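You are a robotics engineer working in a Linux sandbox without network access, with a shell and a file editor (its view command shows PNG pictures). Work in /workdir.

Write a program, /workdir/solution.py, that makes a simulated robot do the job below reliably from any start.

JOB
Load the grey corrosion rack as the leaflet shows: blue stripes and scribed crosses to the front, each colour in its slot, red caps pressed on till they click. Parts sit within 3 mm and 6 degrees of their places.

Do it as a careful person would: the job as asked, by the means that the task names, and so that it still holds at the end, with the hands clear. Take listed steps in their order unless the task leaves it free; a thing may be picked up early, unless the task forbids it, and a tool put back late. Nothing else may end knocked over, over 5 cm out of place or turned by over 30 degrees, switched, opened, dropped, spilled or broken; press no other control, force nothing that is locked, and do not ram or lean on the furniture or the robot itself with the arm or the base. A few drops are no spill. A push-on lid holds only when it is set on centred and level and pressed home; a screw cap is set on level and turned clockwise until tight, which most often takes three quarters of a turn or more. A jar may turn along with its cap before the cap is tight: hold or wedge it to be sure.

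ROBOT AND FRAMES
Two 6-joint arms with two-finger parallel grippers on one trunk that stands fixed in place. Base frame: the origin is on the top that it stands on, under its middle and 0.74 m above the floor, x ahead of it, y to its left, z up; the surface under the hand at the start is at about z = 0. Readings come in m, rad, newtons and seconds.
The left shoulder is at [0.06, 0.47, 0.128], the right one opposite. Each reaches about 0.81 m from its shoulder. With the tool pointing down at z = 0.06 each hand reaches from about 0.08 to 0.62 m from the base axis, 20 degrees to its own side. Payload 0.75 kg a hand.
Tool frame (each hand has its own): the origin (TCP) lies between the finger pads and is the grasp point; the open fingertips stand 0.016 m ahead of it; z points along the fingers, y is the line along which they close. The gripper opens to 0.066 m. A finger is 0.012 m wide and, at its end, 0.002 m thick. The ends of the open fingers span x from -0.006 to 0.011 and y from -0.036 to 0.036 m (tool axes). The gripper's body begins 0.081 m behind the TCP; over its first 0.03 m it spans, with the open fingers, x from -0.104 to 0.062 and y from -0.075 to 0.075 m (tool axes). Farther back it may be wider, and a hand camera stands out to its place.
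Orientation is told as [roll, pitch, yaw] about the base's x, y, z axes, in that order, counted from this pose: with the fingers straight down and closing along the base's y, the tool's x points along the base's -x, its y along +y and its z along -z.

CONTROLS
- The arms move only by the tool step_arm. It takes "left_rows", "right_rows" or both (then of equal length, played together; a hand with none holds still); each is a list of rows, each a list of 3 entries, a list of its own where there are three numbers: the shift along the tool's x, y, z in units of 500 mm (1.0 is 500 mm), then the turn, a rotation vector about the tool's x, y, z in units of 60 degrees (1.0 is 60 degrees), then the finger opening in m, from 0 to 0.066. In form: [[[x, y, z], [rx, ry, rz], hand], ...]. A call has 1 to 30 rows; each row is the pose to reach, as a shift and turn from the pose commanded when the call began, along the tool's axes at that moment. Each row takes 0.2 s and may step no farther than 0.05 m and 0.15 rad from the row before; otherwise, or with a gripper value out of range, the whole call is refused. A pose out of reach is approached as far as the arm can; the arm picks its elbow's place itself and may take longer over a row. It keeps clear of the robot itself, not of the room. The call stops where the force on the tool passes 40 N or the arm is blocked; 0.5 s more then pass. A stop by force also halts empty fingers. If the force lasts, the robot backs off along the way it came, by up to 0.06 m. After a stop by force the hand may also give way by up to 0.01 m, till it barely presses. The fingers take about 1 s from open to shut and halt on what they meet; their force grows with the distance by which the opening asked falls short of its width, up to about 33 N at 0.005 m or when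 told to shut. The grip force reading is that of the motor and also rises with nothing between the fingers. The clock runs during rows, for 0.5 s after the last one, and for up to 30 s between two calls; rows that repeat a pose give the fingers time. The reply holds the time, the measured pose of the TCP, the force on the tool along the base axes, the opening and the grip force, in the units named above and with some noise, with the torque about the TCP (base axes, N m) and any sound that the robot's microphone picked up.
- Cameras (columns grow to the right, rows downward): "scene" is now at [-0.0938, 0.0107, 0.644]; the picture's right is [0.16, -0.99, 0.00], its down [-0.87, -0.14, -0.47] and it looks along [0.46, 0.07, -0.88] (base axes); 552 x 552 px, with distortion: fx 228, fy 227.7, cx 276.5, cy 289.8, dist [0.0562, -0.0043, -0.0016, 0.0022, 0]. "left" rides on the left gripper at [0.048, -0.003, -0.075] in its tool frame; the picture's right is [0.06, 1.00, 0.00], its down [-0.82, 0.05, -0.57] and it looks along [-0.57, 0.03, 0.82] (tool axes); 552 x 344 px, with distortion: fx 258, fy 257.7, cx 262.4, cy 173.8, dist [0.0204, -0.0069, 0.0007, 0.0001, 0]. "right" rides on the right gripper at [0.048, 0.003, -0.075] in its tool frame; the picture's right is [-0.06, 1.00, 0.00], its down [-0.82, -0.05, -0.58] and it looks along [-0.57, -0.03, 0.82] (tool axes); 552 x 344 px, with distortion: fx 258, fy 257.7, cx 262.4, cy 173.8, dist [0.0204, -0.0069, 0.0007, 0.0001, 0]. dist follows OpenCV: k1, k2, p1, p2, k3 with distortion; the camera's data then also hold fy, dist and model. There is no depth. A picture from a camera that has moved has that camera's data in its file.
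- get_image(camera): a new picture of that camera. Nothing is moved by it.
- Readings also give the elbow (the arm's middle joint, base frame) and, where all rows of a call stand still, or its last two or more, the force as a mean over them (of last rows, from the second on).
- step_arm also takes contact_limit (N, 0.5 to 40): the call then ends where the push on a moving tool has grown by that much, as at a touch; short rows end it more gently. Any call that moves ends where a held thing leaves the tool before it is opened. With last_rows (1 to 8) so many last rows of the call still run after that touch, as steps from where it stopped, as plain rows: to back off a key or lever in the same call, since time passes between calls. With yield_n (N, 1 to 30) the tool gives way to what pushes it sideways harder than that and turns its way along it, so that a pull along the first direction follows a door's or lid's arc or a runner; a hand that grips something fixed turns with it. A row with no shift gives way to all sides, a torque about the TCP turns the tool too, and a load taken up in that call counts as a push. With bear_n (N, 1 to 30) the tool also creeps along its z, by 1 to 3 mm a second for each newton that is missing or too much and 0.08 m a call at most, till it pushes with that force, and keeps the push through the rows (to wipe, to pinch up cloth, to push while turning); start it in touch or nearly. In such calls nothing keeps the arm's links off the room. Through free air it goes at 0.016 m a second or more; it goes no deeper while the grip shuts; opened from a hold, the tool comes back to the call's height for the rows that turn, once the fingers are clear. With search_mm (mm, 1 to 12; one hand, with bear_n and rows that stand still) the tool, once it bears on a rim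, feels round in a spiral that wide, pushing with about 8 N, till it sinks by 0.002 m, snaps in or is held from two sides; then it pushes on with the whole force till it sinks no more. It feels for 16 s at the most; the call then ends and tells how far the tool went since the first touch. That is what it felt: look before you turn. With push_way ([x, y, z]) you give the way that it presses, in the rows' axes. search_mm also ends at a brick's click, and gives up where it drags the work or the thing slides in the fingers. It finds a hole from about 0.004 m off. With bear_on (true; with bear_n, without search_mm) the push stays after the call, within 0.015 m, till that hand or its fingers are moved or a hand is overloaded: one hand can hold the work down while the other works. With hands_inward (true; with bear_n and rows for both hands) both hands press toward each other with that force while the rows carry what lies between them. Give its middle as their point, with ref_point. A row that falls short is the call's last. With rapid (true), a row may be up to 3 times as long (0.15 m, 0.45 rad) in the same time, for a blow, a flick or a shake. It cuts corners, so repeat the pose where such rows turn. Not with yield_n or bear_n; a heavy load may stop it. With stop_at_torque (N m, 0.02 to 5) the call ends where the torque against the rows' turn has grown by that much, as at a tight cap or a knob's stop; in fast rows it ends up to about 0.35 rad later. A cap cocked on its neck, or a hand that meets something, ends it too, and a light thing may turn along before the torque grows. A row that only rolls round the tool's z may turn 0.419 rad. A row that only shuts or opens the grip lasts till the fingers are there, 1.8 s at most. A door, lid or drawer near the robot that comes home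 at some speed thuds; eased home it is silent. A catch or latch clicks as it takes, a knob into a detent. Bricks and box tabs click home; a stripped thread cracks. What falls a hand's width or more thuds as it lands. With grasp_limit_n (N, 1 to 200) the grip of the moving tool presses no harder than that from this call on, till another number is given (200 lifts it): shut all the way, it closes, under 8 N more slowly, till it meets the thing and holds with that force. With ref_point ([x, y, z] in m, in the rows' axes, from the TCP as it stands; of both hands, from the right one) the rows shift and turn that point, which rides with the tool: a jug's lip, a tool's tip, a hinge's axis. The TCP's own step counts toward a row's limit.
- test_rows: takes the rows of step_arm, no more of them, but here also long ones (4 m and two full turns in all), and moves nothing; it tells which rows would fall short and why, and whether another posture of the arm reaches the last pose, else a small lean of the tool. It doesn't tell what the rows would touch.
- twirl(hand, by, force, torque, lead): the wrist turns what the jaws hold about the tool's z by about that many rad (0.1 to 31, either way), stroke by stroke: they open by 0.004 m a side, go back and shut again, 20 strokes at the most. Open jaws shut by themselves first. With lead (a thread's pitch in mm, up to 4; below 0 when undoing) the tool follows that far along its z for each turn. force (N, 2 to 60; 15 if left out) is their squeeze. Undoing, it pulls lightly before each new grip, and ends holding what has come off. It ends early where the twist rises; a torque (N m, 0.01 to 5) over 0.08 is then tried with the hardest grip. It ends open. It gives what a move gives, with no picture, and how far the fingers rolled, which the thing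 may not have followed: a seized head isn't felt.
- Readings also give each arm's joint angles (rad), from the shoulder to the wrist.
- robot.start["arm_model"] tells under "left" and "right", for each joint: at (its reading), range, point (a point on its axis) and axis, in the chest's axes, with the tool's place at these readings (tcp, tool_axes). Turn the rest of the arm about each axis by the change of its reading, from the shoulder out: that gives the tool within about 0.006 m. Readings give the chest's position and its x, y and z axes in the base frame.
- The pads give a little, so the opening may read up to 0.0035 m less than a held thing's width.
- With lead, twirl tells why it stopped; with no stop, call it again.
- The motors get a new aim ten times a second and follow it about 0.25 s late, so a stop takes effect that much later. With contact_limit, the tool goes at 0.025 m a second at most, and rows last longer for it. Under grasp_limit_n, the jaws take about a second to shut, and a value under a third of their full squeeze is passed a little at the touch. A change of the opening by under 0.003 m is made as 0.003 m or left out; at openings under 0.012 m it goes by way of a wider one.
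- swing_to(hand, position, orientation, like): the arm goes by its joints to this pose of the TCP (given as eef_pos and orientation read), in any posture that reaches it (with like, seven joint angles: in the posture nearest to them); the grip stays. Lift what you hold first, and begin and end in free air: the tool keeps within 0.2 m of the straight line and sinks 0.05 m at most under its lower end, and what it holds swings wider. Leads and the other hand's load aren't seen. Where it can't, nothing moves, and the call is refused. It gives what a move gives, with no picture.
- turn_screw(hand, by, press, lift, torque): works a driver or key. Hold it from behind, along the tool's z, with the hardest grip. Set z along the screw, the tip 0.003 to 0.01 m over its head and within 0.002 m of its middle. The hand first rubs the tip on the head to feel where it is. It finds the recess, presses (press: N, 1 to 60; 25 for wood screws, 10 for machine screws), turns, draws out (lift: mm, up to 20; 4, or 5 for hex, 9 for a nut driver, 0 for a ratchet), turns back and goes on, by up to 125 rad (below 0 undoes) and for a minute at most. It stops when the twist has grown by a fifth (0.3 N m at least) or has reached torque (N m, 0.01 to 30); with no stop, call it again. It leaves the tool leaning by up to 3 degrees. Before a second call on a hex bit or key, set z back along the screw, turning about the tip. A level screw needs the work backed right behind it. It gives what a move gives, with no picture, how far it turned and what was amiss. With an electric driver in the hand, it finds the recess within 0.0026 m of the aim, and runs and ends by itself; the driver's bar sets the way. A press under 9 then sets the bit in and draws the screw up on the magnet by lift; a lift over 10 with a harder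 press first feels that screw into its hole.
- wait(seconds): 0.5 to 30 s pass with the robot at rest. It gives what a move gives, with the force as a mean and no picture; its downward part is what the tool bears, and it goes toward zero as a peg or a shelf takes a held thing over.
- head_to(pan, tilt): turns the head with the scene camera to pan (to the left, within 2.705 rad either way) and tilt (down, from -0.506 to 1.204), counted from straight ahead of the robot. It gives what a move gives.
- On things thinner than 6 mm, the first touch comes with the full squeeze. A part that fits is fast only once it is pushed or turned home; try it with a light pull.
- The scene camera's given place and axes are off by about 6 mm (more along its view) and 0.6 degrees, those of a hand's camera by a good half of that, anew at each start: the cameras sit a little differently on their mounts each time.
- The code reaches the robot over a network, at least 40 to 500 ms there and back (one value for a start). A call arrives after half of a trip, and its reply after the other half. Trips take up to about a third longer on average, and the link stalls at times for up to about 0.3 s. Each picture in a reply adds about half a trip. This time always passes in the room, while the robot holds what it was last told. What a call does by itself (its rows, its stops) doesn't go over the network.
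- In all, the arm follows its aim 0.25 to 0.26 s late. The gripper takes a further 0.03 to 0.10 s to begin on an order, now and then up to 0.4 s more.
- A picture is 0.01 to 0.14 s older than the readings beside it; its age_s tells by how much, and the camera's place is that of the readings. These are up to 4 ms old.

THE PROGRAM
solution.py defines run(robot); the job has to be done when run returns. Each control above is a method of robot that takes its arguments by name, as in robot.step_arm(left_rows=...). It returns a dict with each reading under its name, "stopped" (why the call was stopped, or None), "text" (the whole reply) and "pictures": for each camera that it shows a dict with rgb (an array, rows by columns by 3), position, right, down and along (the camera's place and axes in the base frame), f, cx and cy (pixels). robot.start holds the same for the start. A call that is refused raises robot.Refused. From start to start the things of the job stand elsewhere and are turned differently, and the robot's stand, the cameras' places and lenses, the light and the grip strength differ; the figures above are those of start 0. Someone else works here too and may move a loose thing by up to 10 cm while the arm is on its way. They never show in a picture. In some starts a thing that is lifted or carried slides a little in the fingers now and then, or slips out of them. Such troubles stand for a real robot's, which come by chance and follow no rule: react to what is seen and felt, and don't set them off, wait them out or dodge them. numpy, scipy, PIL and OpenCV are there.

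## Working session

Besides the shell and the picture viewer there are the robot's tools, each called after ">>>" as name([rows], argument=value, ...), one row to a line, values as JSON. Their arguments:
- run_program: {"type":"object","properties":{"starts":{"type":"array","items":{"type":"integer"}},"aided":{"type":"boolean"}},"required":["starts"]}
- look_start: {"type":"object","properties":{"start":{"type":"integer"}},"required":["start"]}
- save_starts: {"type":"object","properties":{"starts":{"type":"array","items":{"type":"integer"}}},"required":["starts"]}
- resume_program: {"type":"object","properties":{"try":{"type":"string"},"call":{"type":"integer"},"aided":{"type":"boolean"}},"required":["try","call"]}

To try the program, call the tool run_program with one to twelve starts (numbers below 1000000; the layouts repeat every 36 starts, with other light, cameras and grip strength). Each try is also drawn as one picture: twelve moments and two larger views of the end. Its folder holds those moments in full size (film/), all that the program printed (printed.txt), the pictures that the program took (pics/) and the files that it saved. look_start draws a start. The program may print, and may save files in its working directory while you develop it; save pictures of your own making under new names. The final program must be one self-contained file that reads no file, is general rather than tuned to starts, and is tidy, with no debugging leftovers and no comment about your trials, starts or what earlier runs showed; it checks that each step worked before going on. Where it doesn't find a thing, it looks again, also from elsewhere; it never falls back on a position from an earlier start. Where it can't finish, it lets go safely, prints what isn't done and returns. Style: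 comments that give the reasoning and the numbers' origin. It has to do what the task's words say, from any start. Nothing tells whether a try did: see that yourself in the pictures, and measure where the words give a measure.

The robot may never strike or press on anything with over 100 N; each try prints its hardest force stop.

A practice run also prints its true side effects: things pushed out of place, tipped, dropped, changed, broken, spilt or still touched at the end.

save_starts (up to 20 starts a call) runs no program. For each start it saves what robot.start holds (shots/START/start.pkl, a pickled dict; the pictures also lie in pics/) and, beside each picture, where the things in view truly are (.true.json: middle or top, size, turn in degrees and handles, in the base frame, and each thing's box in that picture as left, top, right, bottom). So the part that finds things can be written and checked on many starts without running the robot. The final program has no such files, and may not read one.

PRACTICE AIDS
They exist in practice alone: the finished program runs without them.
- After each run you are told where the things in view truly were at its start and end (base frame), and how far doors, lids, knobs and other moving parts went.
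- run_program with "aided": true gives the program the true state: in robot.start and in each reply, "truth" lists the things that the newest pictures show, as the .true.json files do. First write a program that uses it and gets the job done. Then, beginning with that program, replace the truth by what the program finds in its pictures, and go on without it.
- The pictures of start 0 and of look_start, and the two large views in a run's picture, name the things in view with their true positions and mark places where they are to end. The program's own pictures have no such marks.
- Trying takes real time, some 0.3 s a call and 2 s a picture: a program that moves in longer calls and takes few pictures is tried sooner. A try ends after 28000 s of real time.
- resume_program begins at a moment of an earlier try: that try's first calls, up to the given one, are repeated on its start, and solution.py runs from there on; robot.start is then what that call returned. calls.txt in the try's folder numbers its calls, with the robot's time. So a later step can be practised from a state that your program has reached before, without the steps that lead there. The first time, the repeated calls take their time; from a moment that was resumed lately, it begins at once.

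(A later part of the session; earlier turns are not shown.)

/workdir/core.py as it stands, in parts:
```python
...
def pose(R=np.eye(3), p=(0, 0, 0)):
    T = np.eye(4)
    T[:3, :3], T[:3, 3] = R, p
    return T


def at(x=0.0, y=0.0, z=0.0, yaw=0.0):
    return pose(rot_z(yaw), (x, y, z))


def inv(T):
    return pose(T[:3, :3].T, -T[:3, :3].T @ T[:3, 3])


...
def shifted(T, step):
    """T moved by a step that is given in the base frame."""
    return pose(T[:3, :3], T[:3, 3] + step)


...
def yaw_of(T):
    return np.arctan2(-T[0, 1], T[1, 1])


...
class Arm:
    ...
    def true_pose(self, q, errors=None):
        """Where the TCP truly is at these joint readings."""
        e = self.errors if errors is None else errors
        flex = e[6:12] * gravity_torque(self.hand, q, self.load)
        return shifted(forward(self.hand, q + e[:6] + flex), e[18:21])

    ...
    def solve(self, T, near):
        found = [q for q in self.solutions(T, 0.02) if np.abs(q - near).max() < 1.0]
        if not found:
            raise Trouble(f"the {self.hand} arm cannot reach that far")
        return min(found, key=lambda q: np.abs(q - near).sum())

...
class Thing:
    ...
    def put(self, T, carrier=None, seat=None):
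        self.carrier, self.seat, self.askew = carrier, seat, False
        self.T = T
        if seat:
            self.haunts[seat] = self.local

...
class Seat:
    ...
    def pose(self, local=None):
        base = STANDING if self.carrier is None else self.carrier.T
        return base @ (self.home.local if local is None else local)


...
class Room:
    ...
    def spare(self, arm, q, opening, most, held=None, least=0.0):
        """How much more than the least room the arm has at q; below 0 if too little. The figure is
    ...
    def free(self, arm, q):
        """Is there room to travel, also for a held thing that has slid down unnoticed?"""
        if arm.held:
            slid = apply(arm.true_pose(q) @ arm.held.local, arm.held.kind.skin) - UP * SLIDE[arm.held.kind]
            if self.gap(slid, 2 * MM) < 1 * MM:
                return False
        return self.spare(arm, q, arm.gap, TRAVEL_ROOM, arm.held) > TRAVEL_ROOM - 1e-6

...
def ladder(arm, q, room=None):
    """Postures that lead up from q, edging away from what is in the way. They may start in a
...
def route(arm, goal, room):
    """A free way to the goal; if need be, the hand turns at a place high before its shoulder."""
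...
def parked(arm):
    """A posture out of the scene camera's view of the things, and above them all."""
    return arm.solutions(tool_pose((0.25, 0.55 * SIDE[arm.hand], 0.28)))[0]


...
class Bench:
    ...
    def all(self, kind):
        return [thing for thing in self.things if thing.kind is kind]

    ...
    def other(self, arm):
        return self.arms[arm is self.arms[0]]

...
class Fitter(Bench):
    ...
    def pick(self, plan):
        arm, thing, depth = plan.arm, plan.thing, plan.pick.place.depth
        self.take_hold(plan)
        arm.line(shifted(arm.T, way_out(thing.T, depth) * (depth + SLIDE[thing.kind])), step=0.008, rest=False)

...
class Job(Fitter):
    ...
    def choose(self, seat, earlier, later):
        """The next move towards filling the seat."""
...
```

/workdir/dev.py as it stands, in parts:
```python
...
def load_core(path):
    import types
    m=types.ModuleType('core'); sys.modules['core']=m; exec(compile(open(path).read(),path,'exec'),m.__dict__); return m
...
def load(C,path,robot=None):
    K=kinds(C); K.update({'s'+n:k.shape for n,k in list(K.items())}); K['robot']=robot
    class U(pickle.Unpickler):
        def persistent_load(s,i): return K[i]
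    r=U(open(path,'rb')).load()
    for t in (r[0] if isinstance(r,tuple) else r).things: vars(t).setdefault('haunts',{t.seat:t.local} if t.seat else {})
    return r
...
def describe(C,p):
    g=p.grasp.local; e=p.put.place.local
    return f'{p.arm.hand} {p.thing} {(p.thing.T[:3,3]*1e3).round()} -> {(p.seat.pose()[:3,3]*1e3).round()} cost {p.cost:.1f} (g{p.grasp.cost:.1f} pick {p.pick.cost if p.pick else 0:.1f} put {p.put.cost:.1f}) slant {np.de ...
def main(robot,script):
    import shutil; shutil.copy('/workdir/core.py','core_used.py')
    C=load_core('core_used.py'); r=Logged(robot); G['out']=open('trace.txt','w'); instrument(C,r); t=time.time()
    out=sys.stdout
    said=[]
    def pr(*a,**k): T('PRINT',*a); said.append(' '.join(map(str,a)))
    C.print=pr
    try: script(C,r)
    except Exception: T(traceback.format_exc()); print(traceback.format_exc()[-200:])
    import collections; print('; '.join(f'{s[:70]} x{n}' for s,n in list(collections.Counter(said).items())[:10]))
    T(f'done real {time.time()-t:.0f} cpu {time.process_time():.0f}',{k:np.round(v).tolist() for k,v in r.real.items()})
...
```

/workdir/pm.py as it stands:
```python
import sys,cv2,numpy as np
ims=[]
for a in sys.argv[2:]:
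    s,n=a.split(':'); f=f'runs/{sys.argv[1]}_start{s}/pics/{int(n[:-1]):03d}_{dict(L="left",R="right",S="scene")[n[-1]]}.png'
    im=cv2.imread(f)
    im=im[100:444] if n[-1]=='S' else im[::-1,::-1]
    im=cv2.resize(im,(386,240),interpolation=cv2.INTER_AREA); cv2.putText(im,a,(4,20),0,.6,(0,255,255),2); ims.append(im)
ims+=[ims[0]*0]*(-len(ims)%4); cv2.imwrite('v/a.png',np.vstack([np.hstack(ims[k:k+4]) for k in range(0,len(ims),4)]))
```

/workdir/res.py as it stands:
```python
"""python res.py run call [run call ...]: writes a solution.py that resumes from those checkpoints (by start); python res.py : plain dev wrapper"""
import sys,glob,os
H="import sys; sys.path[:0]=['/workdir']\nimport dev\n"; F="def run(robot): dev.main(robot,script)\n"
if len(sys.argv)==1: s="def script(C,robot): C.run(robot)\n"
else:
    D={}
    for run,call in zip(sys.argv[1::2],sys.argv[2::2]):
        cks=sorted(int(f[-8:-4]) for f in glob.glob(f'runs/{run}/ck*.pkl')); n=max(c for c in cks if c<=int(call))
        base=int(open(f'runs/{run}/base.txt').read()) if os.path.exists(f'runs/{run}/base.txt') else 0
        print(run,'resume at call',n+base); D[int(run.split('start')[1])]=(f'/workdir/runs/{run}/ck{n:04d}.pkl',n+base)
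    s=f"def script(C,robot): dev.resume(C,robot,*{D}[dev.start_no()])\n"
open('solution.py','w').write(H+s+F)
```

View /workdir/runs/055_start1031/film.png

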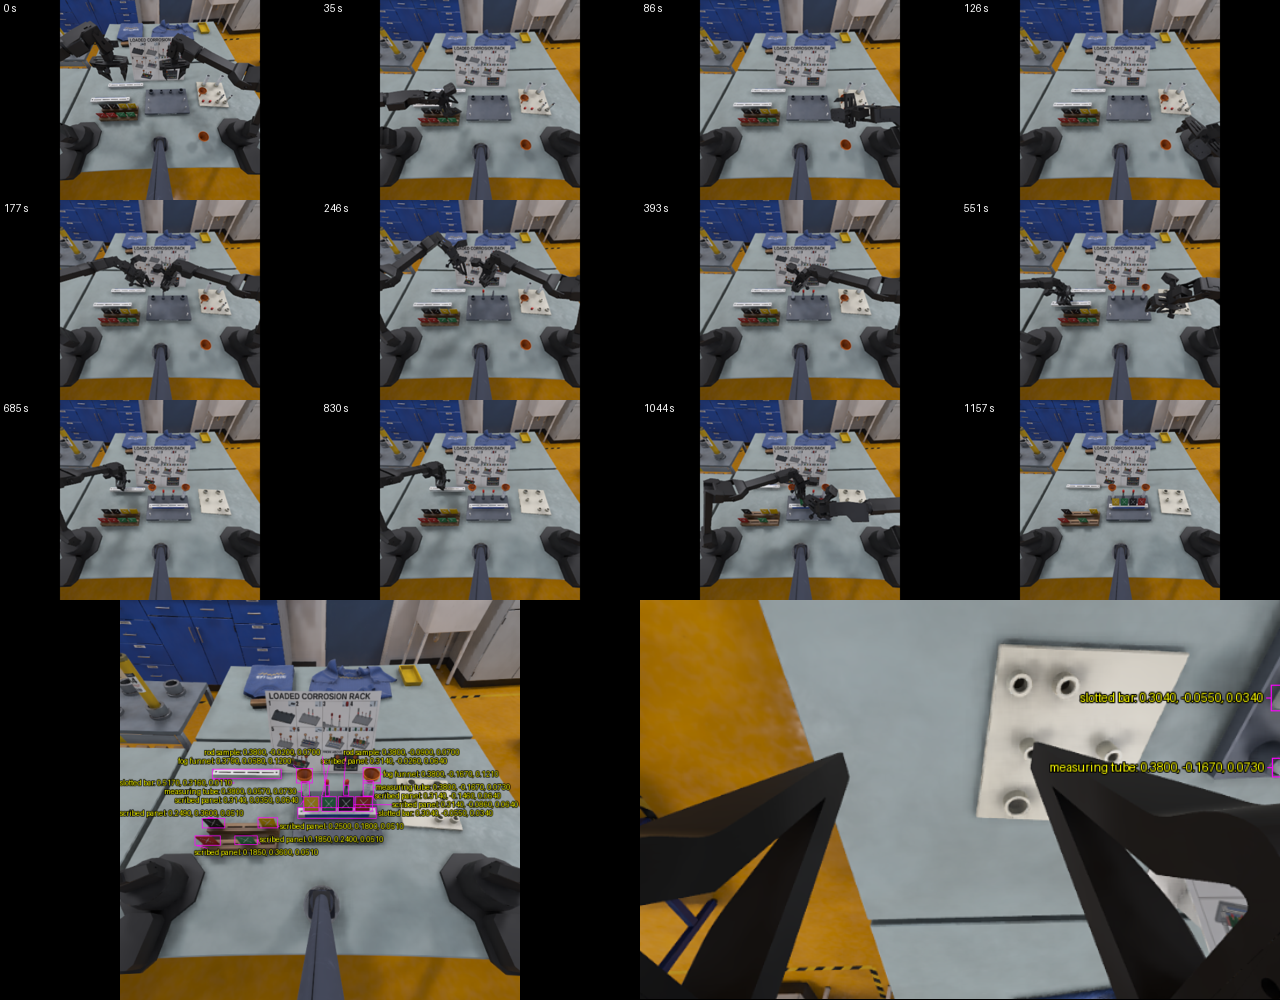

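```bash
cd /workdir && awk '$2>600 && $2<960' runs/055_start1031/calls.txt | awk '{printf "%s:%s:%s ", $1,$2,$4}' ; python res.py; nproc
```

```text
385:602.0:step_arm 386:603.5:step_arm 387:604.5:wait 388:604.6:get_image 389:604.7:get_image 390:607.0:step_arm 391:608.4:step_arm 392:609.7:step_arm 393:612.3:step_arm 394:613.4:wait 395:613.4:get_image 396:613.5:get_image 397:616.5:step_arm 398:617.2:step_arm 399:618.4:step_arm 400:620.6:step_arm 401:621.6:wait 402:621.7:get_image 403:621.8:get_image 404:626.1:step_arm 405:627.3:step_arm 406:628.5:step_arm 407:635.2:step_arm 408:638.4:step_arm 409:639.4:wait 410:639.5:get_image 411:640.8:step_arm 412:642.7:step_arm 413:644.1:step_arm 414:645.5:step_arm 415:646.8:step_arm 416:648.1:step_arm 417:654.3:step_arm 418:655.7:step_arm 419:661.9:step_arm 420:663.2:step_arm 421:669.5:step_arm 422:670.9:step_arm 423:677.0:step_arm 424:678.3:step_arm 425:684.7:step_arm 426:686.1:step_arm 427:692.1:step_arm 428:693.4:step_arm 429:698.0:step_arm 430:699.5:step_arm 431:702.4:step_arm 432:704.3:step_arm 433:710.5:step_arm 434:711.8:step_arm 435:716.4:step_arm 436:717.9:step_arm 437:724.2:step_arm 438:725.5:step_arm 439:730.0:step_arm 440:731.5:step_arm 441:737.7:step_arm 442:739.0:step_arm 443:743.4:step_arm 444:744.8:step_arm 445:751.7:step_arm 446:753.0:step_arm 447:757.6:step_arm 448:759.1:step_arm 449:762.7:step_arm 450:764.6:step_arm 451:771.3:step_arm 452:772.4:wait 453:772.4:get_image 454:775.5:step_arm 455:776.8:step_arm 456:783.9:step_arm 457:784.6:step_arm 458:786.0:step_arm 459:791.4:step_arm 460:792.7:step_arm 461:797.3:step_arm 462:798.8:step_arm 463:829.8:step_arm 464:860.7:step_arm 465:891.7:step_arm 466:897.6:step_arm 467:900.2:step_arm 468:901.0:step_arm 469:902.3:step_arm 470:904.6:step_arm 471:908.8:step_arm 472:910.0:step_arm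 473:916.7:step_arm 474:917.7:wait 475:917.8:get_image 476:919.4:step_arm 477:921.4:step_arm 478:922.7:step_arm 479:924.1:step_arm 480:926.3:step_arm 481:931.4:step_arm 482:932.5:wait 483:932.5:get_image 484:932.6:get_image 485:935.2:step_arm 486:936.5:step_arm 487:937.9:step_arm 488:939.3:step_arm 489:941.4:step_arm 490:943.2:step_arm 491:945.4:step_arm 492:946.4:wait 493:946.5:get_image 494:946.6:get_image 495:948.0:step_arm 496:949.4:step_arm 497:951.5:step_arm 498:952.6:wait 499:952.7:get_image 500:952.8:get_image 501:954.6:step_arm 502:958.9:step_arm 503:959.9:wait 2
```

>>> run_program(starts=[1031])

```text
start 1031: the program ran to its end; ended at 1172 s after 764 calls; force stops 0; side effects: none; picture: runs/056_start1031/film.png
truly, at the start (base frame, m): slotted bar middle [0.331, 0.357, 0.011], turned 90.0 degrees; slotted bar middle [0.47, 0.264, 0.011], turned 90.0 degrees; scribed panel middle [0.249, 0.36, 0.051], turned -90.0 degrees; scribed panel middle [0.185, 0.36, 0.051], turned -90.0 degrees; scribed panel middle [0.249, 0.24, 0.051], turned -90.0 degrees; scribed panel middle [0.185, 0.24, 0.051], turned -90.0 degrees; scribed panel middle [0.25, 0.18, 0.051], turned -90.0 degrees; scribed panel middle [0.186, 0.18, 0.051], turned -90.0 degrees; scribed panel middle [0.249, 0.3, 0.051], turned -90.0 degrees; scribed panel middle [0.185, 0.3, 0.051], turned -90.0 degrees; rod sample middle [0.288, -0.419, 0.057], turned -95.0 degrees; measuring tube middle [0.454, -0.361, 0.06], turned -95.0 degrees; fog funnel middle [0.347, -0.307, 0.046], turned -2.0 degrees; rod sample middle [0.283, -0.468, 0.057], turned -95.0 degrees; measuring tube middle [0.445, -0.457, 0.06], turned -95.0 degrees; fog funnel middle [0.036, -0.242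, 0.036], turned -61.0 degrees
truly, at the end (base frame, m): slotted bar middle [0.238, -0.055, 0.034], turned -90.0 degrees; slotted bar middle [0.304, -0.055, 0.034], turned -90.0 degrees; scribed panel middle [0.248, 0.036, 0.064], turned -90.0 degrees; scribed panel middle [0.248, -0.026, 0.064], turned -90.0 degrees; scribed panel middle [0.313, 0.034, 0.064], turned -90.0 degrees; scribed panel middle [0.247, -0.146, 0.064], turned -90.0 degrees; scribed panel middle [0.247, -0.086, 0.064], turned -90.0 degrees; scribed panel middle [0.313, -0.025, 0.064], turned -90.0 degrees; scribed panel middle [0.313, -0.085, 0.064], turned -90.0 degrees; scribed panel middle [0.313, -0.146, 0.064], turned -90.0 degrees; rod sample middle [0.38, -0.09, 0.07], turned -57.0 degrees; measuring tube middle [0.38, 0.057, 0.073], turned -45.0 degrees; fog funnel middle [0.38, 0.057, 0.12], turned 45.0 degrees; rod sample middle [0.38, -0.02, 0.07], turned -22.0 degrees; measuring tube middle [0.38, -0.167, 0.073], turned -61.0 degrees; fog funnel middle [0.38, -0.167, 0.12], turned -115.0 degrees
Trying again, as the yellow panel lies otherwise than it seemed. x2; Trying again, as the red panel is not where it was. x1; The rack is loaded. x1
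```

```bash
cd /workdir && cp v/final_b.py solution.py; grep -n "MOVE\|PRINT" runs/056_start1031/trace.txt | grep -i "bar" | cut -c1-260; ls runs/056_start1031/ck* | tr '\n' ' ' | sed 's/runs\/056_start1031\///g'; ls runs/055_start1031/pics | grep png | tr '\n' ' '
```

```text
635: 347  518 MOVE left bar [472. 261.  -0.] -> [304. -56.  24.] cost 4.4 (g2.5 pick 0.3 put 1.5) slant 20 cam low open 50 depth 29 q [-0.6  0.6  1.5  0.3  1.3 -2.3] [-1.1  0.8  1.  -0.1  1.   0.5]
711: 390  583 MOVE left bar [332. 358.  -0.] -> [237. -57.  22.] cost 1.2 (g0.8 pick 0.2 put 0.2) slant 0 cam high open 50 depth 29 q [-0.4  0.   2.3  0.   0.8 -2. ] [-1.3  0.8  0.9  0.   1.4  0.3]
ck0073.pkl ck0103.pkl ck0128.pkl ck0170.pkl ck0184.pkl ck0212.pkl ck0228.pkl ck0257.pkl ck0285.pkl ck0312.pkl ck0341.pkl ck0390.pkl ck0420.pkl ck0505.pkl ck0531.pkl ck0559.pkl ck0565.pkl ck0571.pkl ck0599.pkl ck0640.pkl ck0679.pkl ck0684.pkl ck0695.pkl ck0726.pkl 000_left.png 000_right.png 000_scene.png 008_scene.png 013_left.png 018_left.png 023_left.png 028_left.png 033_left.png 038_left.png 043_left.png 050_right.png 055_right.png 060_right.png 065_right.png 070_right.png 075_right.png 080_right.png 084_scene.png 088_right.png 091_right.png 095_right.png 101_right.png 112_right.png 113_left.png 121_right.png 122_left.png 128_right.png 129_left.png 133_right.png 142_right.png 143_left.png 149_right.png 150_left.png 156_right.png 157_left.png 163_right.png 170_right.png 171_left.png 177_right.png 178_left.png 184_right.png 185_left.png 189_right.png 192_right.png 193_left.png 208_right.png 215_right.png 216_left.png 222_right.png 223_left.png 227_right.png 228_left.png 233_right.png 234_left.png 243_right.png 244_left.png 250_right.png 251_left.png 255_right.png 256_left.png 271_right.png 280_right.png 281_left.png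 287_right.png 288_left.png 293_right.png 294_left.png 300_right.png 309_right.png 310_left.png 316_right.png 317_left.png 322_right.png 323_left.png 329_right.png 338_right.png 339_left.png 345_right.png 346_left.png 351_right.png 352_left.png 357_right.png 366_right.png 367_left.png 373_right.png 374_left.png 379_right.png 380_left.png 384_left.png 387_left.png 392_left.png 402_left.png 403_right.png 410_left.png 411_right.png 418_left.png 419_right.png 425_right.png 433_right.png 434_left.png 441_right.png 442_left.png 448_right.png 449_left.png 456_left.png 503_right.png 527_left.png 535_left.png 536_right.png 546_left.png 547_right.png 552_left.png 553_right.png 557_left.png 566_left.png 567_right.png 574_left.png 575_right.png 581_left.png 582_right.png 587_left.png 594_left.png 595_right.png 603_left.png 604_right.png 611_left.png 612_right.png 620_left.png 621_right.png 626_left.png 627_right.png 633_right.png 639_left.png 643_left.png 652_left.png 653_right.png 663_left.png 664_right.png 669_left.png 670_right.png 677_left.png 678_right.png 681_right.png 
```

```bash
cd /workdir && sed -n 205,402p solution.py; sed -n 606,706p solution.py; sed -n 1425,1465p solution.py
```

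```text
BAND = np.array([2, 4, 6.5, 3, 3.5, 3]) * 1e-3
BAND_PER_TORQUE = np.array([0, 1.1, 0, 0, 0, 0]) * 1e-3
STIFFNESS = np.array([43, 265, 227, 10.45, 37.1, 10.4])       # N m per rad
WIDE_OPEN = 0.066
CAUGHT = 2              # a held thing that stops the arm so often is caught, and must not be dragged on


class Arm:
    """One arm, moved by joint aims; q and T are its joint readings and its TCP's true pose."""

    def __init__(self, robot, hand):
        self.robot, self.hand = robot, hand
        # Calibration: joint offsets, joint flex per N m, camera mount error, shift of the base.
        self.errors = np.zeros(21)
        self.held, self.grasp, self.load, self.clicked = None, None, 0.0, False
        self.watching = False               # whether its camera is trained on the other hand's work
        self.stops = 0                      # how often it was stopped since it last took something
        self.trim = np.zeros((2, 6))        # what this arm's sag and bands differ by from the above
        self.mount = None                   # the camera's nominal pose in the tool frame
        self.tied = np.eye(4)               # error of the tool's pose when the held thing was measured
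        self.read(robot.start)
        self.aim, self.opening, self.anchored = self.q.copy(), WIDE_OPEN, False

    def read(self, reply):
        """Take in the readings. The TCP's pose has more digits than the joints, so use both."""
        get = lambda name: np.array(reply[f"{self.hand}_{name}"], float)
        q = get("joint angles")[[0, 1, 3, 4, 5, 6]] * JOINT_SIGN[self.hand]
        R = Rotation.from_euler("xyz", get("orientation")).as_matrix() @ FINGERS_DOWN
        T = forward(self.hand, q)
        weight = 1 / np.repeat([1e-4, 4e-4], 3)
        miss = np.r_[get("eef_pos") - T[:3, 3], vector_of(R @ T[:3, :3].T)] * weight
        J = jacobian(self.hand, q) * weight[:, None]
        self.q = q + np.linalg.solve(J.T @ J + np.eye(6) / 5e-4 ** 2, J.T @ miss)
        self.T, self.gap, self.reply = self.true_pose(self.q), float(get("opening")), reply
        self.clicked |= any(word in str(reply.get("heard")) for word in ("snap", "click"))

    def true_pose(self, q, errors=None):
        """Where the TCP truly is at these joint readings."""
        e = self.errors if errors is None else errors
        flex = e[6:12] * gravity_torque(self.hand, q, self.load)
        return shifted(forward(self.hand, q + e[:6] + flex), e[18:21])

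    def camera_pose(self, q, errors=None):
        e = self.errors if errors is None else errors
        return nudged(self.true_pose(q, e) @ self.mount, e[12:18])

    def solutions(self, T, margin=0.08):
        """Joint readings at which the TCP truly is at T."""
        e = self.errors
        found = [q - e[:6] for q in postures(self.hand, shifted(T, -e[18:21]))]
        return [q - e[6:12] * gravity_torque(self.hand, q, self.load) for q in found
                if np.all(q > JOINT_LOW + margin) and np.all(q < JOINT_HIGH - margin)]

    def solve(self, T, near):
        found = [q for q in self.solutions(T, 0.02) if np.abs(q - near).max() < 1.0]
        if not found:
            raise Trouble(f"the {self.hand} arm cannot reach that far")
        return min(found, key=lambda q: np.abs(q - near).sum())

    def lag(self, q):
        """Where the joints rest relative to their aim, and the friction band round that."""
        torque = gravity_torque(self.hand, q)
        extra = (gravity_torque(self.hand, q, self.load) - torque) / STIFFNESS
        return self.trim + [SAG * torque + extra, BAND + BAND_PER_TORQUE * np.abs(torque)]

    def command(self, control, aim, **arguments):
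        try:
            reply = control(**arguments)
        except self.robot.Refused as refusal:
            raise Refusal(f"a move of the {self.hand} arm was refused: {refusal}") from None
        self.read(reply)
        why = reply["stopped"] or "out of reach" in reply["text"] and "a row was out of its reach"
        self.aim = aim
        if why:
            self.aim, self.anchored, self.stops = self.q - self.lag(self.q)[0], False, self.stops + 1
            raise Trouble(f"the {self.hand} arm was stopped: {why}")

    def send(self, aims, opening=None, **options):
        """Take the motors through the given aims. A row may go 0.05 m and 0.15 rad."""
        def rows_between(a, b):
            if not exceeds(difference(forward(self.hand, a), forward(self.hand, b)), 48, 8.3):
                return [b]
            return rows_between(a, (a + b) / 2) + rows_between((a + b) / 2, b)

        aims = [q for pair in zip([self.aim] + aims, aims) for q in rows_between(*pair)]
        self.opening = self.opening if opening is None else opening
        for k in range(0, len(aims), 30):
            start, part = forward(self.hand, self.aim), aims[k:k + 30]
            steps = [difference(start, forward(self.hand, q)) for q in part]
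            rows = [[list(x[:3] / 0.5), list(x[3:] / (60 * DEG)), float(self.opening)] for x in steps]
            self.command(self.robot.step_arm, part[-1], **{self.hand + "_rows": rows}, **options)

    def follow(self, path, rest=True, learn=False):
        """Lead each joint along the path by its friction band. To rest, the aims then go back to
        the middle of the bands, where the joints do not creep on. What a move through free air
        misses by can serve to trim sag and bands."""
        before, lead, aims = self.q, np.zeros(6), []
        for q in path:
            sag, band = self.lag(q)
            lead, before = np.clip(lead + (q - before) / 0.0015, -1, 1), q
            aims.append(q - sag + band * lead)
        self.send(aims + [aims[-1], aims[-1], path[-1] - sag] * rest)
        if learn:
            miss = np.clip(self.q - path[-1], -0.006, 0.006)
            self.trim = np.clip(self.trim + 0.2 * miss * [np.abs(lead), -lead], [-1.5 * BAND, -0.5 * BAND], 1.5 * BAND)

    def line(self, T, step=0.012, point=(0, 0, 0), **options):
        """Straight to T, in steps of at most `step` a row that shorten towards the end.
        Shoulder and elbow jump rather than turn by less than 3 or 4 mrad; so they then stay as
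        they are, and the wrist brings `point` (tool axes) over its place instead."""
        x = difference(self.T, T)
        rows = int(max(np.linalg.norm(x[:3]) / step, np.linalg.norm(x[3:]) / 0.08) * 1.4) + 1
        path = [self.q]
        for s in np.arange(1, rows + 1) / rows:
            path.append(self.solve(nudged(self.T, x * (1 - (1 - s) ** 1.4)), path[-1]))
        path = np.array(path[1:])
        still = np.abs(path - self.q).max(0) < (0, 0.003, 0.004, 0, 0, 0)
        if still.any():
            J = jacobian(self.hand, self.q)
            J[:3] += np.cross(J[3:].T, self.T[:3, :3] @ point).T
            J /= np.array([0.3 * MM, 0.3 * MM, 2 * MM, 0.01, 0.01, 0.01])[:, None]
            left_out = (path - self.q)[:, still]
            path[:, ~still] += np.linalg.lstsq(J[:, ~still], J[:, still] @ left_out.T, rcond=0.01)[0].T
            path[:, still] -= left_out
        self.follow(path, **options)

    def settle(self, T, points, tolerance, slack):
        """Go to T, and again till these points (tool axes) are over their places. A height that
        is within the slack is kept, so that the coarse shoulder need not move once more.
        Returns False if the hand has come down on something; in free air it ends 5 mm high at most."""
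        rise = 0.0
        for attempt in range(5):
            self.line(shifted(T, UP * rise), point=np.mean(points, 0), learn=True)
            miss = apply(self.T, points) - apply(T, points)
            if miss[:, 2].mean() > 8 * MM:
                return False
            level = abs(miss[:, 2].mean()) < slack
            if level and np.hypot(*miss.T[:2]).max() < tolerance * (1 + attempt / 4):
                break
            rise = miss[:, 2].mean() * level
        return True

    def glide(self, corners):
        """Through free air, straight in joint space from each of the postures to the next."""
        path = [self.q]
        for a, b in zip([self.q] + corners, corners):
            poses = [forward(self.hand, q) for q in np.linspace(a, b, 6)]
            steps = np.array([difference(*pair) for pair in zip(poses, poses[1:])]).reshape(-1, 2, 3)
            # The lead over friction takes up some of the way that a row may go.
            rows = int(5 * (np.linalg.norm(steps, axis=2) / (0.038, 0.125)).max()) + 1
            shares = (np.arange(rows + 1) + 0.5) / rows if rows > 2 else np.arange(1, rows + 1) / rows
            path += [a + (b - a) * share for share in shares.clip(0, 1)]
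        self.follow(path[1:], rest=False)
        if not self.anchored or np.linalg.norm(self.T[:3, 3] - self.true_pose(path[-1])[:3, 3]) > 0.008:
            self.anchor(self.solve(self.true_pose(path[-1]), self.q))

    def wipe(self, step):
        """Bear down lightly on what lies just below the hand, and then move along this step."""
        path = [self.solve(shifted(self.T, step * share), self.q) for share in np.linspace(-0.3, 1, 28).clip(0)]
        self.send([q - self.lag(q)[0] for q in path], bear_n=6, push_way=list(-self.T[2, :3]))
        self.anchor(self.q)

    def anchor(self, q):
        """Rows count from the pose last commanded, which is unknown at the start and after a stop.
        A swing to a posture close by makes it known. The robot refuses that near the other arm;
        the readings then have to serve till the end of the next glide."""
        aim = q - self.lag(q)[0]
        T = forward(self.hand, aim)
        try:
            self.command(self.robot.swing_to, aim, hand=self.hand, position=list(T[:3, 3]),
                         orientation=list(Rotation.from_matrix(T[:3, :3] @ FINGERS_DOWN).as_euler("xyz")),
                         like=list(np.insert(aim * JOINT_SIGN[self.hand], 2, 0.0)))
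            self.anchored = True
        except Refusal:
            self.aim, self.anchored = self.q - self.lag(self.q)[0], False

    def fingers(self, opening, **options):
        self.send([self.aim] * 2, opening, **options)

    def pinch(self, force):
        """Let the fingertips down onto the top just below them, and shut them there."""
        rows, self.opening = [[[0, 0, 0], [0, 0, 0], opening] for opening in [self.opening] * 8 + [0.0] * 3], 0.0
        self.command(self.robot.step_arm, self.aim, **{self.hand + "_rows": rows},
                     bear_n=6, push_way=list(-self.T[2, :3]), grasp_limit_n=force)
        self.anchor(self.q)

    def grips(self, width):
        """The pads give, so the opening reads about 1 mm less than the width of what they hold.
        A gap of one and a half panels means that two were caught together."""
        return abs(self.gap + 0.7 * MM - width) < min(2.5 * MM, 0.6 * width) and self.gap > 0.5 * MM

    def relax(self):
        """Aim at where the arm is, so that it neither presses nor springs when it lets go."""
        self.send([self.q - self.lag(self.q)[0]])


# ----------------------------------------------------------------------------------------------
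# Models of the things. All sizes were measured in close-up pictures and are written in mm.
    shape = Shape().cone(0, 0, 0, 4, 30).cone(0, 0, 30, 4, 62, 27).cone(0, 0, 62, 27, 72)
    return shape.ring(0, 0, 0, 4).ring(0, 0, 62, 27).ring(0, 0, 72, 27).ring(0, 0, 72, 25)


def leaflet_shape():
    return Shape(10).box(0, 8, -208, 208, 0, 315, edges=False).line((0, -208, 0), (0, 208, 0)) \
        .line((0, -208, 0), (0, -208, 315)).line((0, 208, 0), (0, 208, 315)) \
        .line((0, -208, 315), (0, 208, 315))


STANDING = np.eye(4)
NOWHERE = at(x=9.0)         # a thing that has gone astray is kept here, out of every way and view


def lying(tilt, height):
    """Resting pose of a thing that has fallen over towards +x; its foot is at that height."""
    return pose(rot_y(tilt * DEG), (0, 0, height * MM))


def rolled(roll):
    """Pose of a bar that is rolled about its length, with its lowest edge on the top below."""
    T = pose(rot_y(roll * DEG)) @ at(*-BAR.shape.middle)
    return shifted(T, -UP * apply(T, BAR.shape.corners)[:, 2].min())


class Kind:
    def __init__(self, name, shape, colour, rests=(STANDING,), turned=False, swivel=180):
        self.name, self.shape, self.colour = name, shape.finish(), colour
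        self.rests = rests          # the poses in which it can rest on a flat top
        self.skin = shape.surface(max(shape.radius / 14, 7 * MM))
        self.turned = turned        # the same all round its z axis
        self.swivel = swivel        # how far it may be turned from facing the robot, degrees


RACK = Kind("rack", rack_shape(), "grey", swivel=45)
TRAY = Kind("tray", tray_shape(), "cream", swivel=80)
STAND = Kind("stand", stand_shape(), "wood or panel", swivel=80)
LEAFLET = Kind("leaflet", leaflet_shape(), "white", [lying(30, 7)], swivel=45)
BAR = Kind("bar", bar_shape(), "white")
ROD = Kind("rod", rod_shape(), None, [STANDING, lying(90, 6)], turned=True)
CAP = Kind("cap", cap_shape(), "red", [STANDING, lying(90, 7.4)], turned=True)
TUBE = Kind("tube", tube_shape(), None, [STANDING, lying(90, 12)], turned=True)
FUNNEL = Kind("funnel", funnel_shape(), "orange", [STANDING, lying(69.6, 3.75)], turned=True)
PANEL = Kind("panel", panel_shape(), "panel", [lying(90, 1), lying(-90, 1)])
VIVID = (CAP, FUNNEL, PANEL)        # kinds that have to show their colour to count as seen


class Thing:
    """A thing rests on the table, or moves with its carrier: another thing, or an arm."""

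    def __init__(self, kind, T, carrier=None, colour=None):
        self.kind, self.shape, self.colour = kind, kind.shape, colour or kind.colour
        self.carrier, self.local = carrier, T
        self.seat = None
        self.doubt = 0.0            # how far its place may be off
        self.askew = False          # in its seat, but not home
        self.clicked = False
        self.last_seen = None       # where it was before it went astray
        self.haunts = {}            # the seats that it has been in or on its way to, and its pose there
        self.failures = []          # arm, grasp and seat of each move of it that went wrong
        self.shoved = []            # the steps by which it has been shoved

    @property
    def T(self):
        return self.local if self.carrier is None else self.carrier.T @ self.local

    @T.setter
    def T(self, T):
        local = T if self.carrier is None else inv(self.carrier.T) @ T
        # Each fit builds on the last and would treble its round-off, so the axes are squared up.
        R = local[:3, :3]
        self.local = pose(1.5 * R - 0.5 * R @ R.T @ R, local[:3, 3])

    @property
    def middle(self):
        return apply(self.T, self.shape.middle)

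    @property
    def astray(self):
        return self.middle[0] > NOWHERE[0, 3] / 2

    def put(self, T, carrier=None, seat=None):
        self.carrier, self.seat, self.askew = carrier, seat, False
        self.T = T
        if seat:
            self.haunts[seat] = self.local

    def off_home(self, T):
        """Is T too far from the thing's pose in its seat? The job allows 3 mm and 6 degrees; the
        thing cannot truly lie deeper than its seat lets it. Nor can a funnel that is down in its
        tube be off centre, though so high above the rack the pictures may put it 3 mm aside."""
        shift = inv(self.T)[:3, :3] @ (apply(T, self.shape.middle) - self.middle)
        turn = angle(T[:3, 2], self.T[:3, 2]) if self.kind.turned else np.linalg.norm(difference(self.T, T)[3:])
        return exceeds(np.r_[shift[:2] * (0.6 if self.kind is FUNNEL else 1), max(shift[2], 0), turn], 2.9, 5.7)

    def __str__(self):
        return f"{self.colour} panel" if self.kind is PANEL else self.kind.name


# A pose of a thing relative to its carrier, how deep it is stuck in there, and a cost for using it.
Place = namedtuple("Place", "local depth cost", defaults=[0.0])
# ----------------------------------------------------------------------------------------------
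# Planning: grasps, postures and ways that keep clear of everything
# ----------------------------------------------------------------------------------------------

# Least room kept round the fingers and round the rest of the arm in slow, straight moves, and
# round everything on the way between places. The arm follows a straight line to about 1.5 mm.
FINGER_ROOM, BODY_ROOM, TRAVEL_ROOM = 1.5 * MM, 4 * MM, 18 * MM
APPROACH = 0.06         # the open hand comes and goes this far along its own axis
CEILING = 0.36          # high enough to carry anything over the loaded rack
CAMERA = np.array([0.048, 0, -0.0745])
SIGHT = np.array([-np.sin(20 * DEG), 0, np.cos(20 * DEG)])     # the fingers hide least this way

SHOVE_GAP = 0.014       # the fingertips come down this far beside a thing that they are to push

# A comfortable plan costs 0 to 4. One that is not easy is compared with going by way of another
# seat, an awkward one also with setting the part down in between; the second move is a detour.
EASY, AWKWARD, HARDEST, DETOUR = 5.0, 10.0, 18.0, 3.0

# A way to hold a kind: its width there, the squeeze (N), the points of it that may lie between the
# pads (y, z), how far beyond the TCP, the room on each side of it for the open fingers, the hand's
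# slant against its axis, the headings of that slant and the hand's spins (degrees), a cost, the
# pose of the part for which all this is told, and whether it is for a panel that lies flat, with
# the fingertips down on the top beside it. Earlier choices are preferred.
Grip = namedtuple("Grip", "width force points depths plays slants headings spins cost rest flat",
                  defaults=[range(0, 91, 15), [0], [0, 180], 0.0, STANDING, False])
GRIPS = {
    ROD: [Grip(12, 25, [(0, 64), (0, 52)], [4, 12], [9, 4]),
          Grip(12, 25, [(0, 75), (0, 34), (0, 14)], [12], [9, 3], [90, 75], cost=4)],      # by an end
    CAP: [Grip(15, 16, [(0, 11), (0, 6)], [7, 10, 13], [7, 3.5]),
          Grip(20, 12, [(0, 10)], [11, 13], [6, 3], [90], spins=[90, -90], cost=4)],       # by its ends
    TUBE: [Grip(24, 20, [(0, 80), (0, 60)], [4, 8], [9, 4]),
           Grip(24, 20, [(0, 92), (0, 40), (0, 15)], [10], [9, 3], [90, 75], cost=4)],     # by an end
    FUNNEL: [Grip(54, 12, [(0, 67)], [2, 9], [6], range(0, 76, 15)),
             Grip(8, 15, [(0, 23)], [9, 12], [8, 4], [75, 90, 105], cost=4)],              # by its spout
    BAR: [Grip(32, 33, [(0, 13), (30, 13), (-30, 13)], [6, 10, 13], [9, 4], [0, 10, 20, 30, 40, 48], [90, -90]),
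          *(Grip(22, 33, [(0, 21), (30, 21), (-30, 21)], [8, 11], [7, 4], [0, 20, 40], [90, -90], rest=rolled(roll))
            for roll in (90, -90)),                                                        # fallen on its side
          Grip(32, 33, [(0, 11)], [19], [2.5], [0, 20], [90, -90], rest=rolled(180))],     # or on its top
    PANEL: [Grip(2, 33, [(0, 62), (12, 62), (-12, 62)], [4, 10], [13, 7], range(0, 51, 10), [90, -90]),
            Grip(2, 33, [*product((15, -15), (42, 30))], [10], [13, 7], [45, 60], [90, -90], cost=5),  # from a side
            Grip(50, 25, [(0, 62), (0, 52)], [12], [7, 4], [90, 75, 60], [0, 180], cost=4),        # by its edges
```

```bash
cd /workdir && cat > nw.py <<'E'
from dev import *
import dev
C=load_core(sys.argv[1] if len(sys.argv)>1 else '/workdir/core.py')
j0,a0=load(C,'runs/056_start1031/ck0341.pkl')
far=[t for t in j0.all(C.BAR) if t.T[0,3]>.4][0].T
j,a=load(C,'runs/056_start1031/ck0390.pkl')
for t in j.things: print(t,t.T[:3,3]*1e3,C.yaw_of(t.T)*57.3,t.doubt*1e3)
bar=[t for t in j.all(C.BAR) if not t.seat][0]; bar.T=C.at(.472,.261,0,C.yaw_of(bar.T)); bar.doubt=.001
print(far[:3,3],C.yaw_of(far)*57.3)
for t in (j.rack,j.stand): t.doubt=min(t.doubt,.001)
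p=j.choose(*a); print(describe(C,p))
arm=p.arm; arm.held=bar; arm.grasp=p.grasp; arm.gap=.0313; arm.load=.17
arm.q=p.pick.q; arm.T=arm.true_pose(arm.q); bar.put(arm.T@p.grasp.local,arm)
arm.q=arm.solve(C.shifted(arm.T,C.UP*.018),arm.q); arm.T=arm.true_pose(arm.q)
o=j.other(arm); o.q=C.parked(o); o.T=o.true_pose(o.q)
T=p.seat.pose(p.put.place.local); hover=C.shifted(T,C.UP*(p.put.place.depth+.022))@C.inv(bar.local); g=arm.solve(hover,p.put.q)
room=j.room(arm); print('floor',room.floor)
np.set_printoptions(precision=2)
for q0 in (arm.q,g):
    print('ladder')
    for q in C.ladder(arm,q0,room): print(q,arm.true_pose(q)[:3,3]*1e3,room.free(arm,q),room.spare(arm,q,arm.gap,.018,bar,-np.inf)*1e3)
print(C.route(arm,g,room))
E
python nw.py; python pm.py 055 1031:384L 1031:387L 1031:392L 1031:425R 1031:433R 1031:449L 1031:456L 1031:503R
```

```text
rack [309.2 -56.2  -0.5] 0.3114566252856929 1.452557818796837
leaflet [490.1 -16.2   7. ] 0.08958536570157719 8.0
tray [ 370.4 -402.1    0.4] -5.300306392437398 1.614843068702983
rod [379.1 -90.8  22.8] 0.3071061738045662 0.5
rod [378.4 -20.5  22.7] 0.3110733121115172 0.5
tube [378.3  55.8  23.3] 0.3031874839924449 0.5
tube [ 379.8 -167.6   23.7] 0.30931644847153017 0.5
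stand [218.5 269.7  -0. ] 0.5548072012712031 1.5715954697117613
black panel [249.7 360.   13.1] 0.5548072012712031 1.5715954697117613
black panel [250.2 300.   13. ] 0.5548072012712031 1.5715954697117613
yellow panel [250.8 240.   13. ] 0.5548072012712031 1.5715954697117613
yellow panel [251.4 180.   12.9] 0.5548072012712031 1.5715954697117613
red panel [185.7 359.4  13. ] 0.5548072012712031 1.5715954697117613
red panel [186.3 299.4  13. ] 0.5548072012712031 1.5715954697117613
green panel [186.8 239.4  13. ] 0.5548072012712031 1.5715954697117613
panel panel [187.4 179.4  12.9] 0.5548072012712031 3.0
bar [332.1 358.1  -0. ] -179.6447055869384 1.9684501311084974
bar [303.3 -56.2  22.5] 0.3114566252856929 0.5
funnel [ 380.  -167.9   85.3] 0.30931644847153017 0.5
funnel [377.7  57.4  84.9] 0.3031874839924449 0.5
cap [378.6 -19.9 103.7] 0.3110733121115172 0.5
cap [378.4 -89.8 103.8] 0.3071061738045662 0.5
[0.5 0.3 0. ] -179.5998697021586
left bar [472. 261.   0.] -> [237. -57.  22.] cost 1.1 (g0.4 pick 0.5 put 0.2) slant 0 cam high open 50 depth 29 q [-0.5  0.5  1.6  0.   1.1 -2.1] [-1.3  0.8  0.9  0.   1.4  0.3]
floor 0.0
ladder
[-0.47  0.47  1.55  0.03  1.13 -2.07] [472.23 264.38  41.3 ] False -0.6338637211892804
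[-0.47  0.44  1.51  0.03  1.2  -2.07] [472.21 264.39  66.27] False 11.870497691524157
[-0.47  0.41  1.47  0.03  1.27 -2.07] [472.19 264.39  91.25] True 18.0
[-0.47  0.39  1.42  0.03  1.34 -2.07] [472.18 264.4  116.23] True 18.0
[-0.47  0.37  1.36  0.03  1.41 -2.07] [472.16 264.41 141.22] True 18.0
[-0.47  0.36  1.29  0.03  1.49 -2.07] [472.15 264.41 166.2 ] True 18.0
[-0.47  0.36  1.21  0.03  1.57 -2.07] [472.15 264.42 191.19] True 18.0
[-0.47  0.36  1.12  0.03  1.66 -2.07] [472.14 264.42 216.19] True 18.0
[-0.47  0.38  1.01  0.03  1.75 -2.07] [472.14 264.42 241.18] True 18.0
[-0.47  0.41  0.88  0.03  1.86 -2.07] [472.14 264.42 266.19] True 18.0
[-0.47  0.46  0.71  0.03  1.98 -2.07] [472.14 264.42 291.19] True 18.0
[-0.47  0.45  0.63  0.03  2.07 -2.07] [460.22 270.37 316.2 ] True 18.0
[-0.47  0.39  0.63  0.03  2.12 -2.07] [439.65 280.63 341.21] True 18.0
ladder
[-1.26  0.82  0.75  0.04  1.58  0.29] [237.28 -60.02  96.06] False 18.0
[-1.26  0.83  0.64  0.04  1.68  0.29] [237.28 -60.01 121.05] True 18.0
[-1.26  0.79  0.62  0.04  1.73  0.29] [234.72 -52.35 146.05] True 18.0
[-1.26  0.75  0.62  0.04  1.78  0.29] [231.38 -42.33 171.05] True 18.0
[-1.26  0.7   0.62  0.04  1.82  0.29] [227.6  -30.98 196.04] True 18.0
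[-1.26  0.65  0.62  0.04  1.87  0.29] [223.35 -18.22 221.05] True 18.0
[-1.26  0.6   0.62  0.04  1.92  0.29] [218.59  -3.94 246.05] True 18.0
[-1.26  0.55  0.62  0.04  1.97  0.29] [213.27  12.02 271.06] True 18.0
[-1.26  0.5   0.62  0.04  2.02  0.29] [207.33  29.83 296.06] True 18.0
[-1.26  0.44  0.62  0.04  2.08  0.29] [200.7   49.73 321.07] True 18.0
[-1.26  0.38  0.62  0.04  2.14  0.29] [193.26  72.03 346.08] True 18.0
[array([-0.47,  0.44,  1.51,  0.03,  1.2 , -2.07]), array([-0.47,  0.41,  1.47,  0.03,  1.27, -2.07]), array([-0.47,  0.39,  1.42,  0.03,  1.34, -2.07]), array([-0.47,  0.37,  1.36,  0.03,  1.41, -2.07]), array([-0.47,  0.36,  1.29,  0.03,  1.49, -2.07]), array([-0.47,  0.36,  1.21,  0.03,  1.57, -2.07]), array([-0.47,  0.36,  1.12,  0.03,  1.66, -2.07]), array([-1.26,  0.7 ,  0.62,  0.04,  1.82,  0.29]), array([-1.26,  0.75,  0.62,  0.04,  1.78,  0.29]), array([-1.26,  0.79,  0.62,  0.04,  1.73,  0.29]), array([-1.26,  0.83,  0.64,  0.04,  1.68,  0.29]), array([-1.26,  0.82,  0.75,  0.04,  1.58,  0.29])]
```

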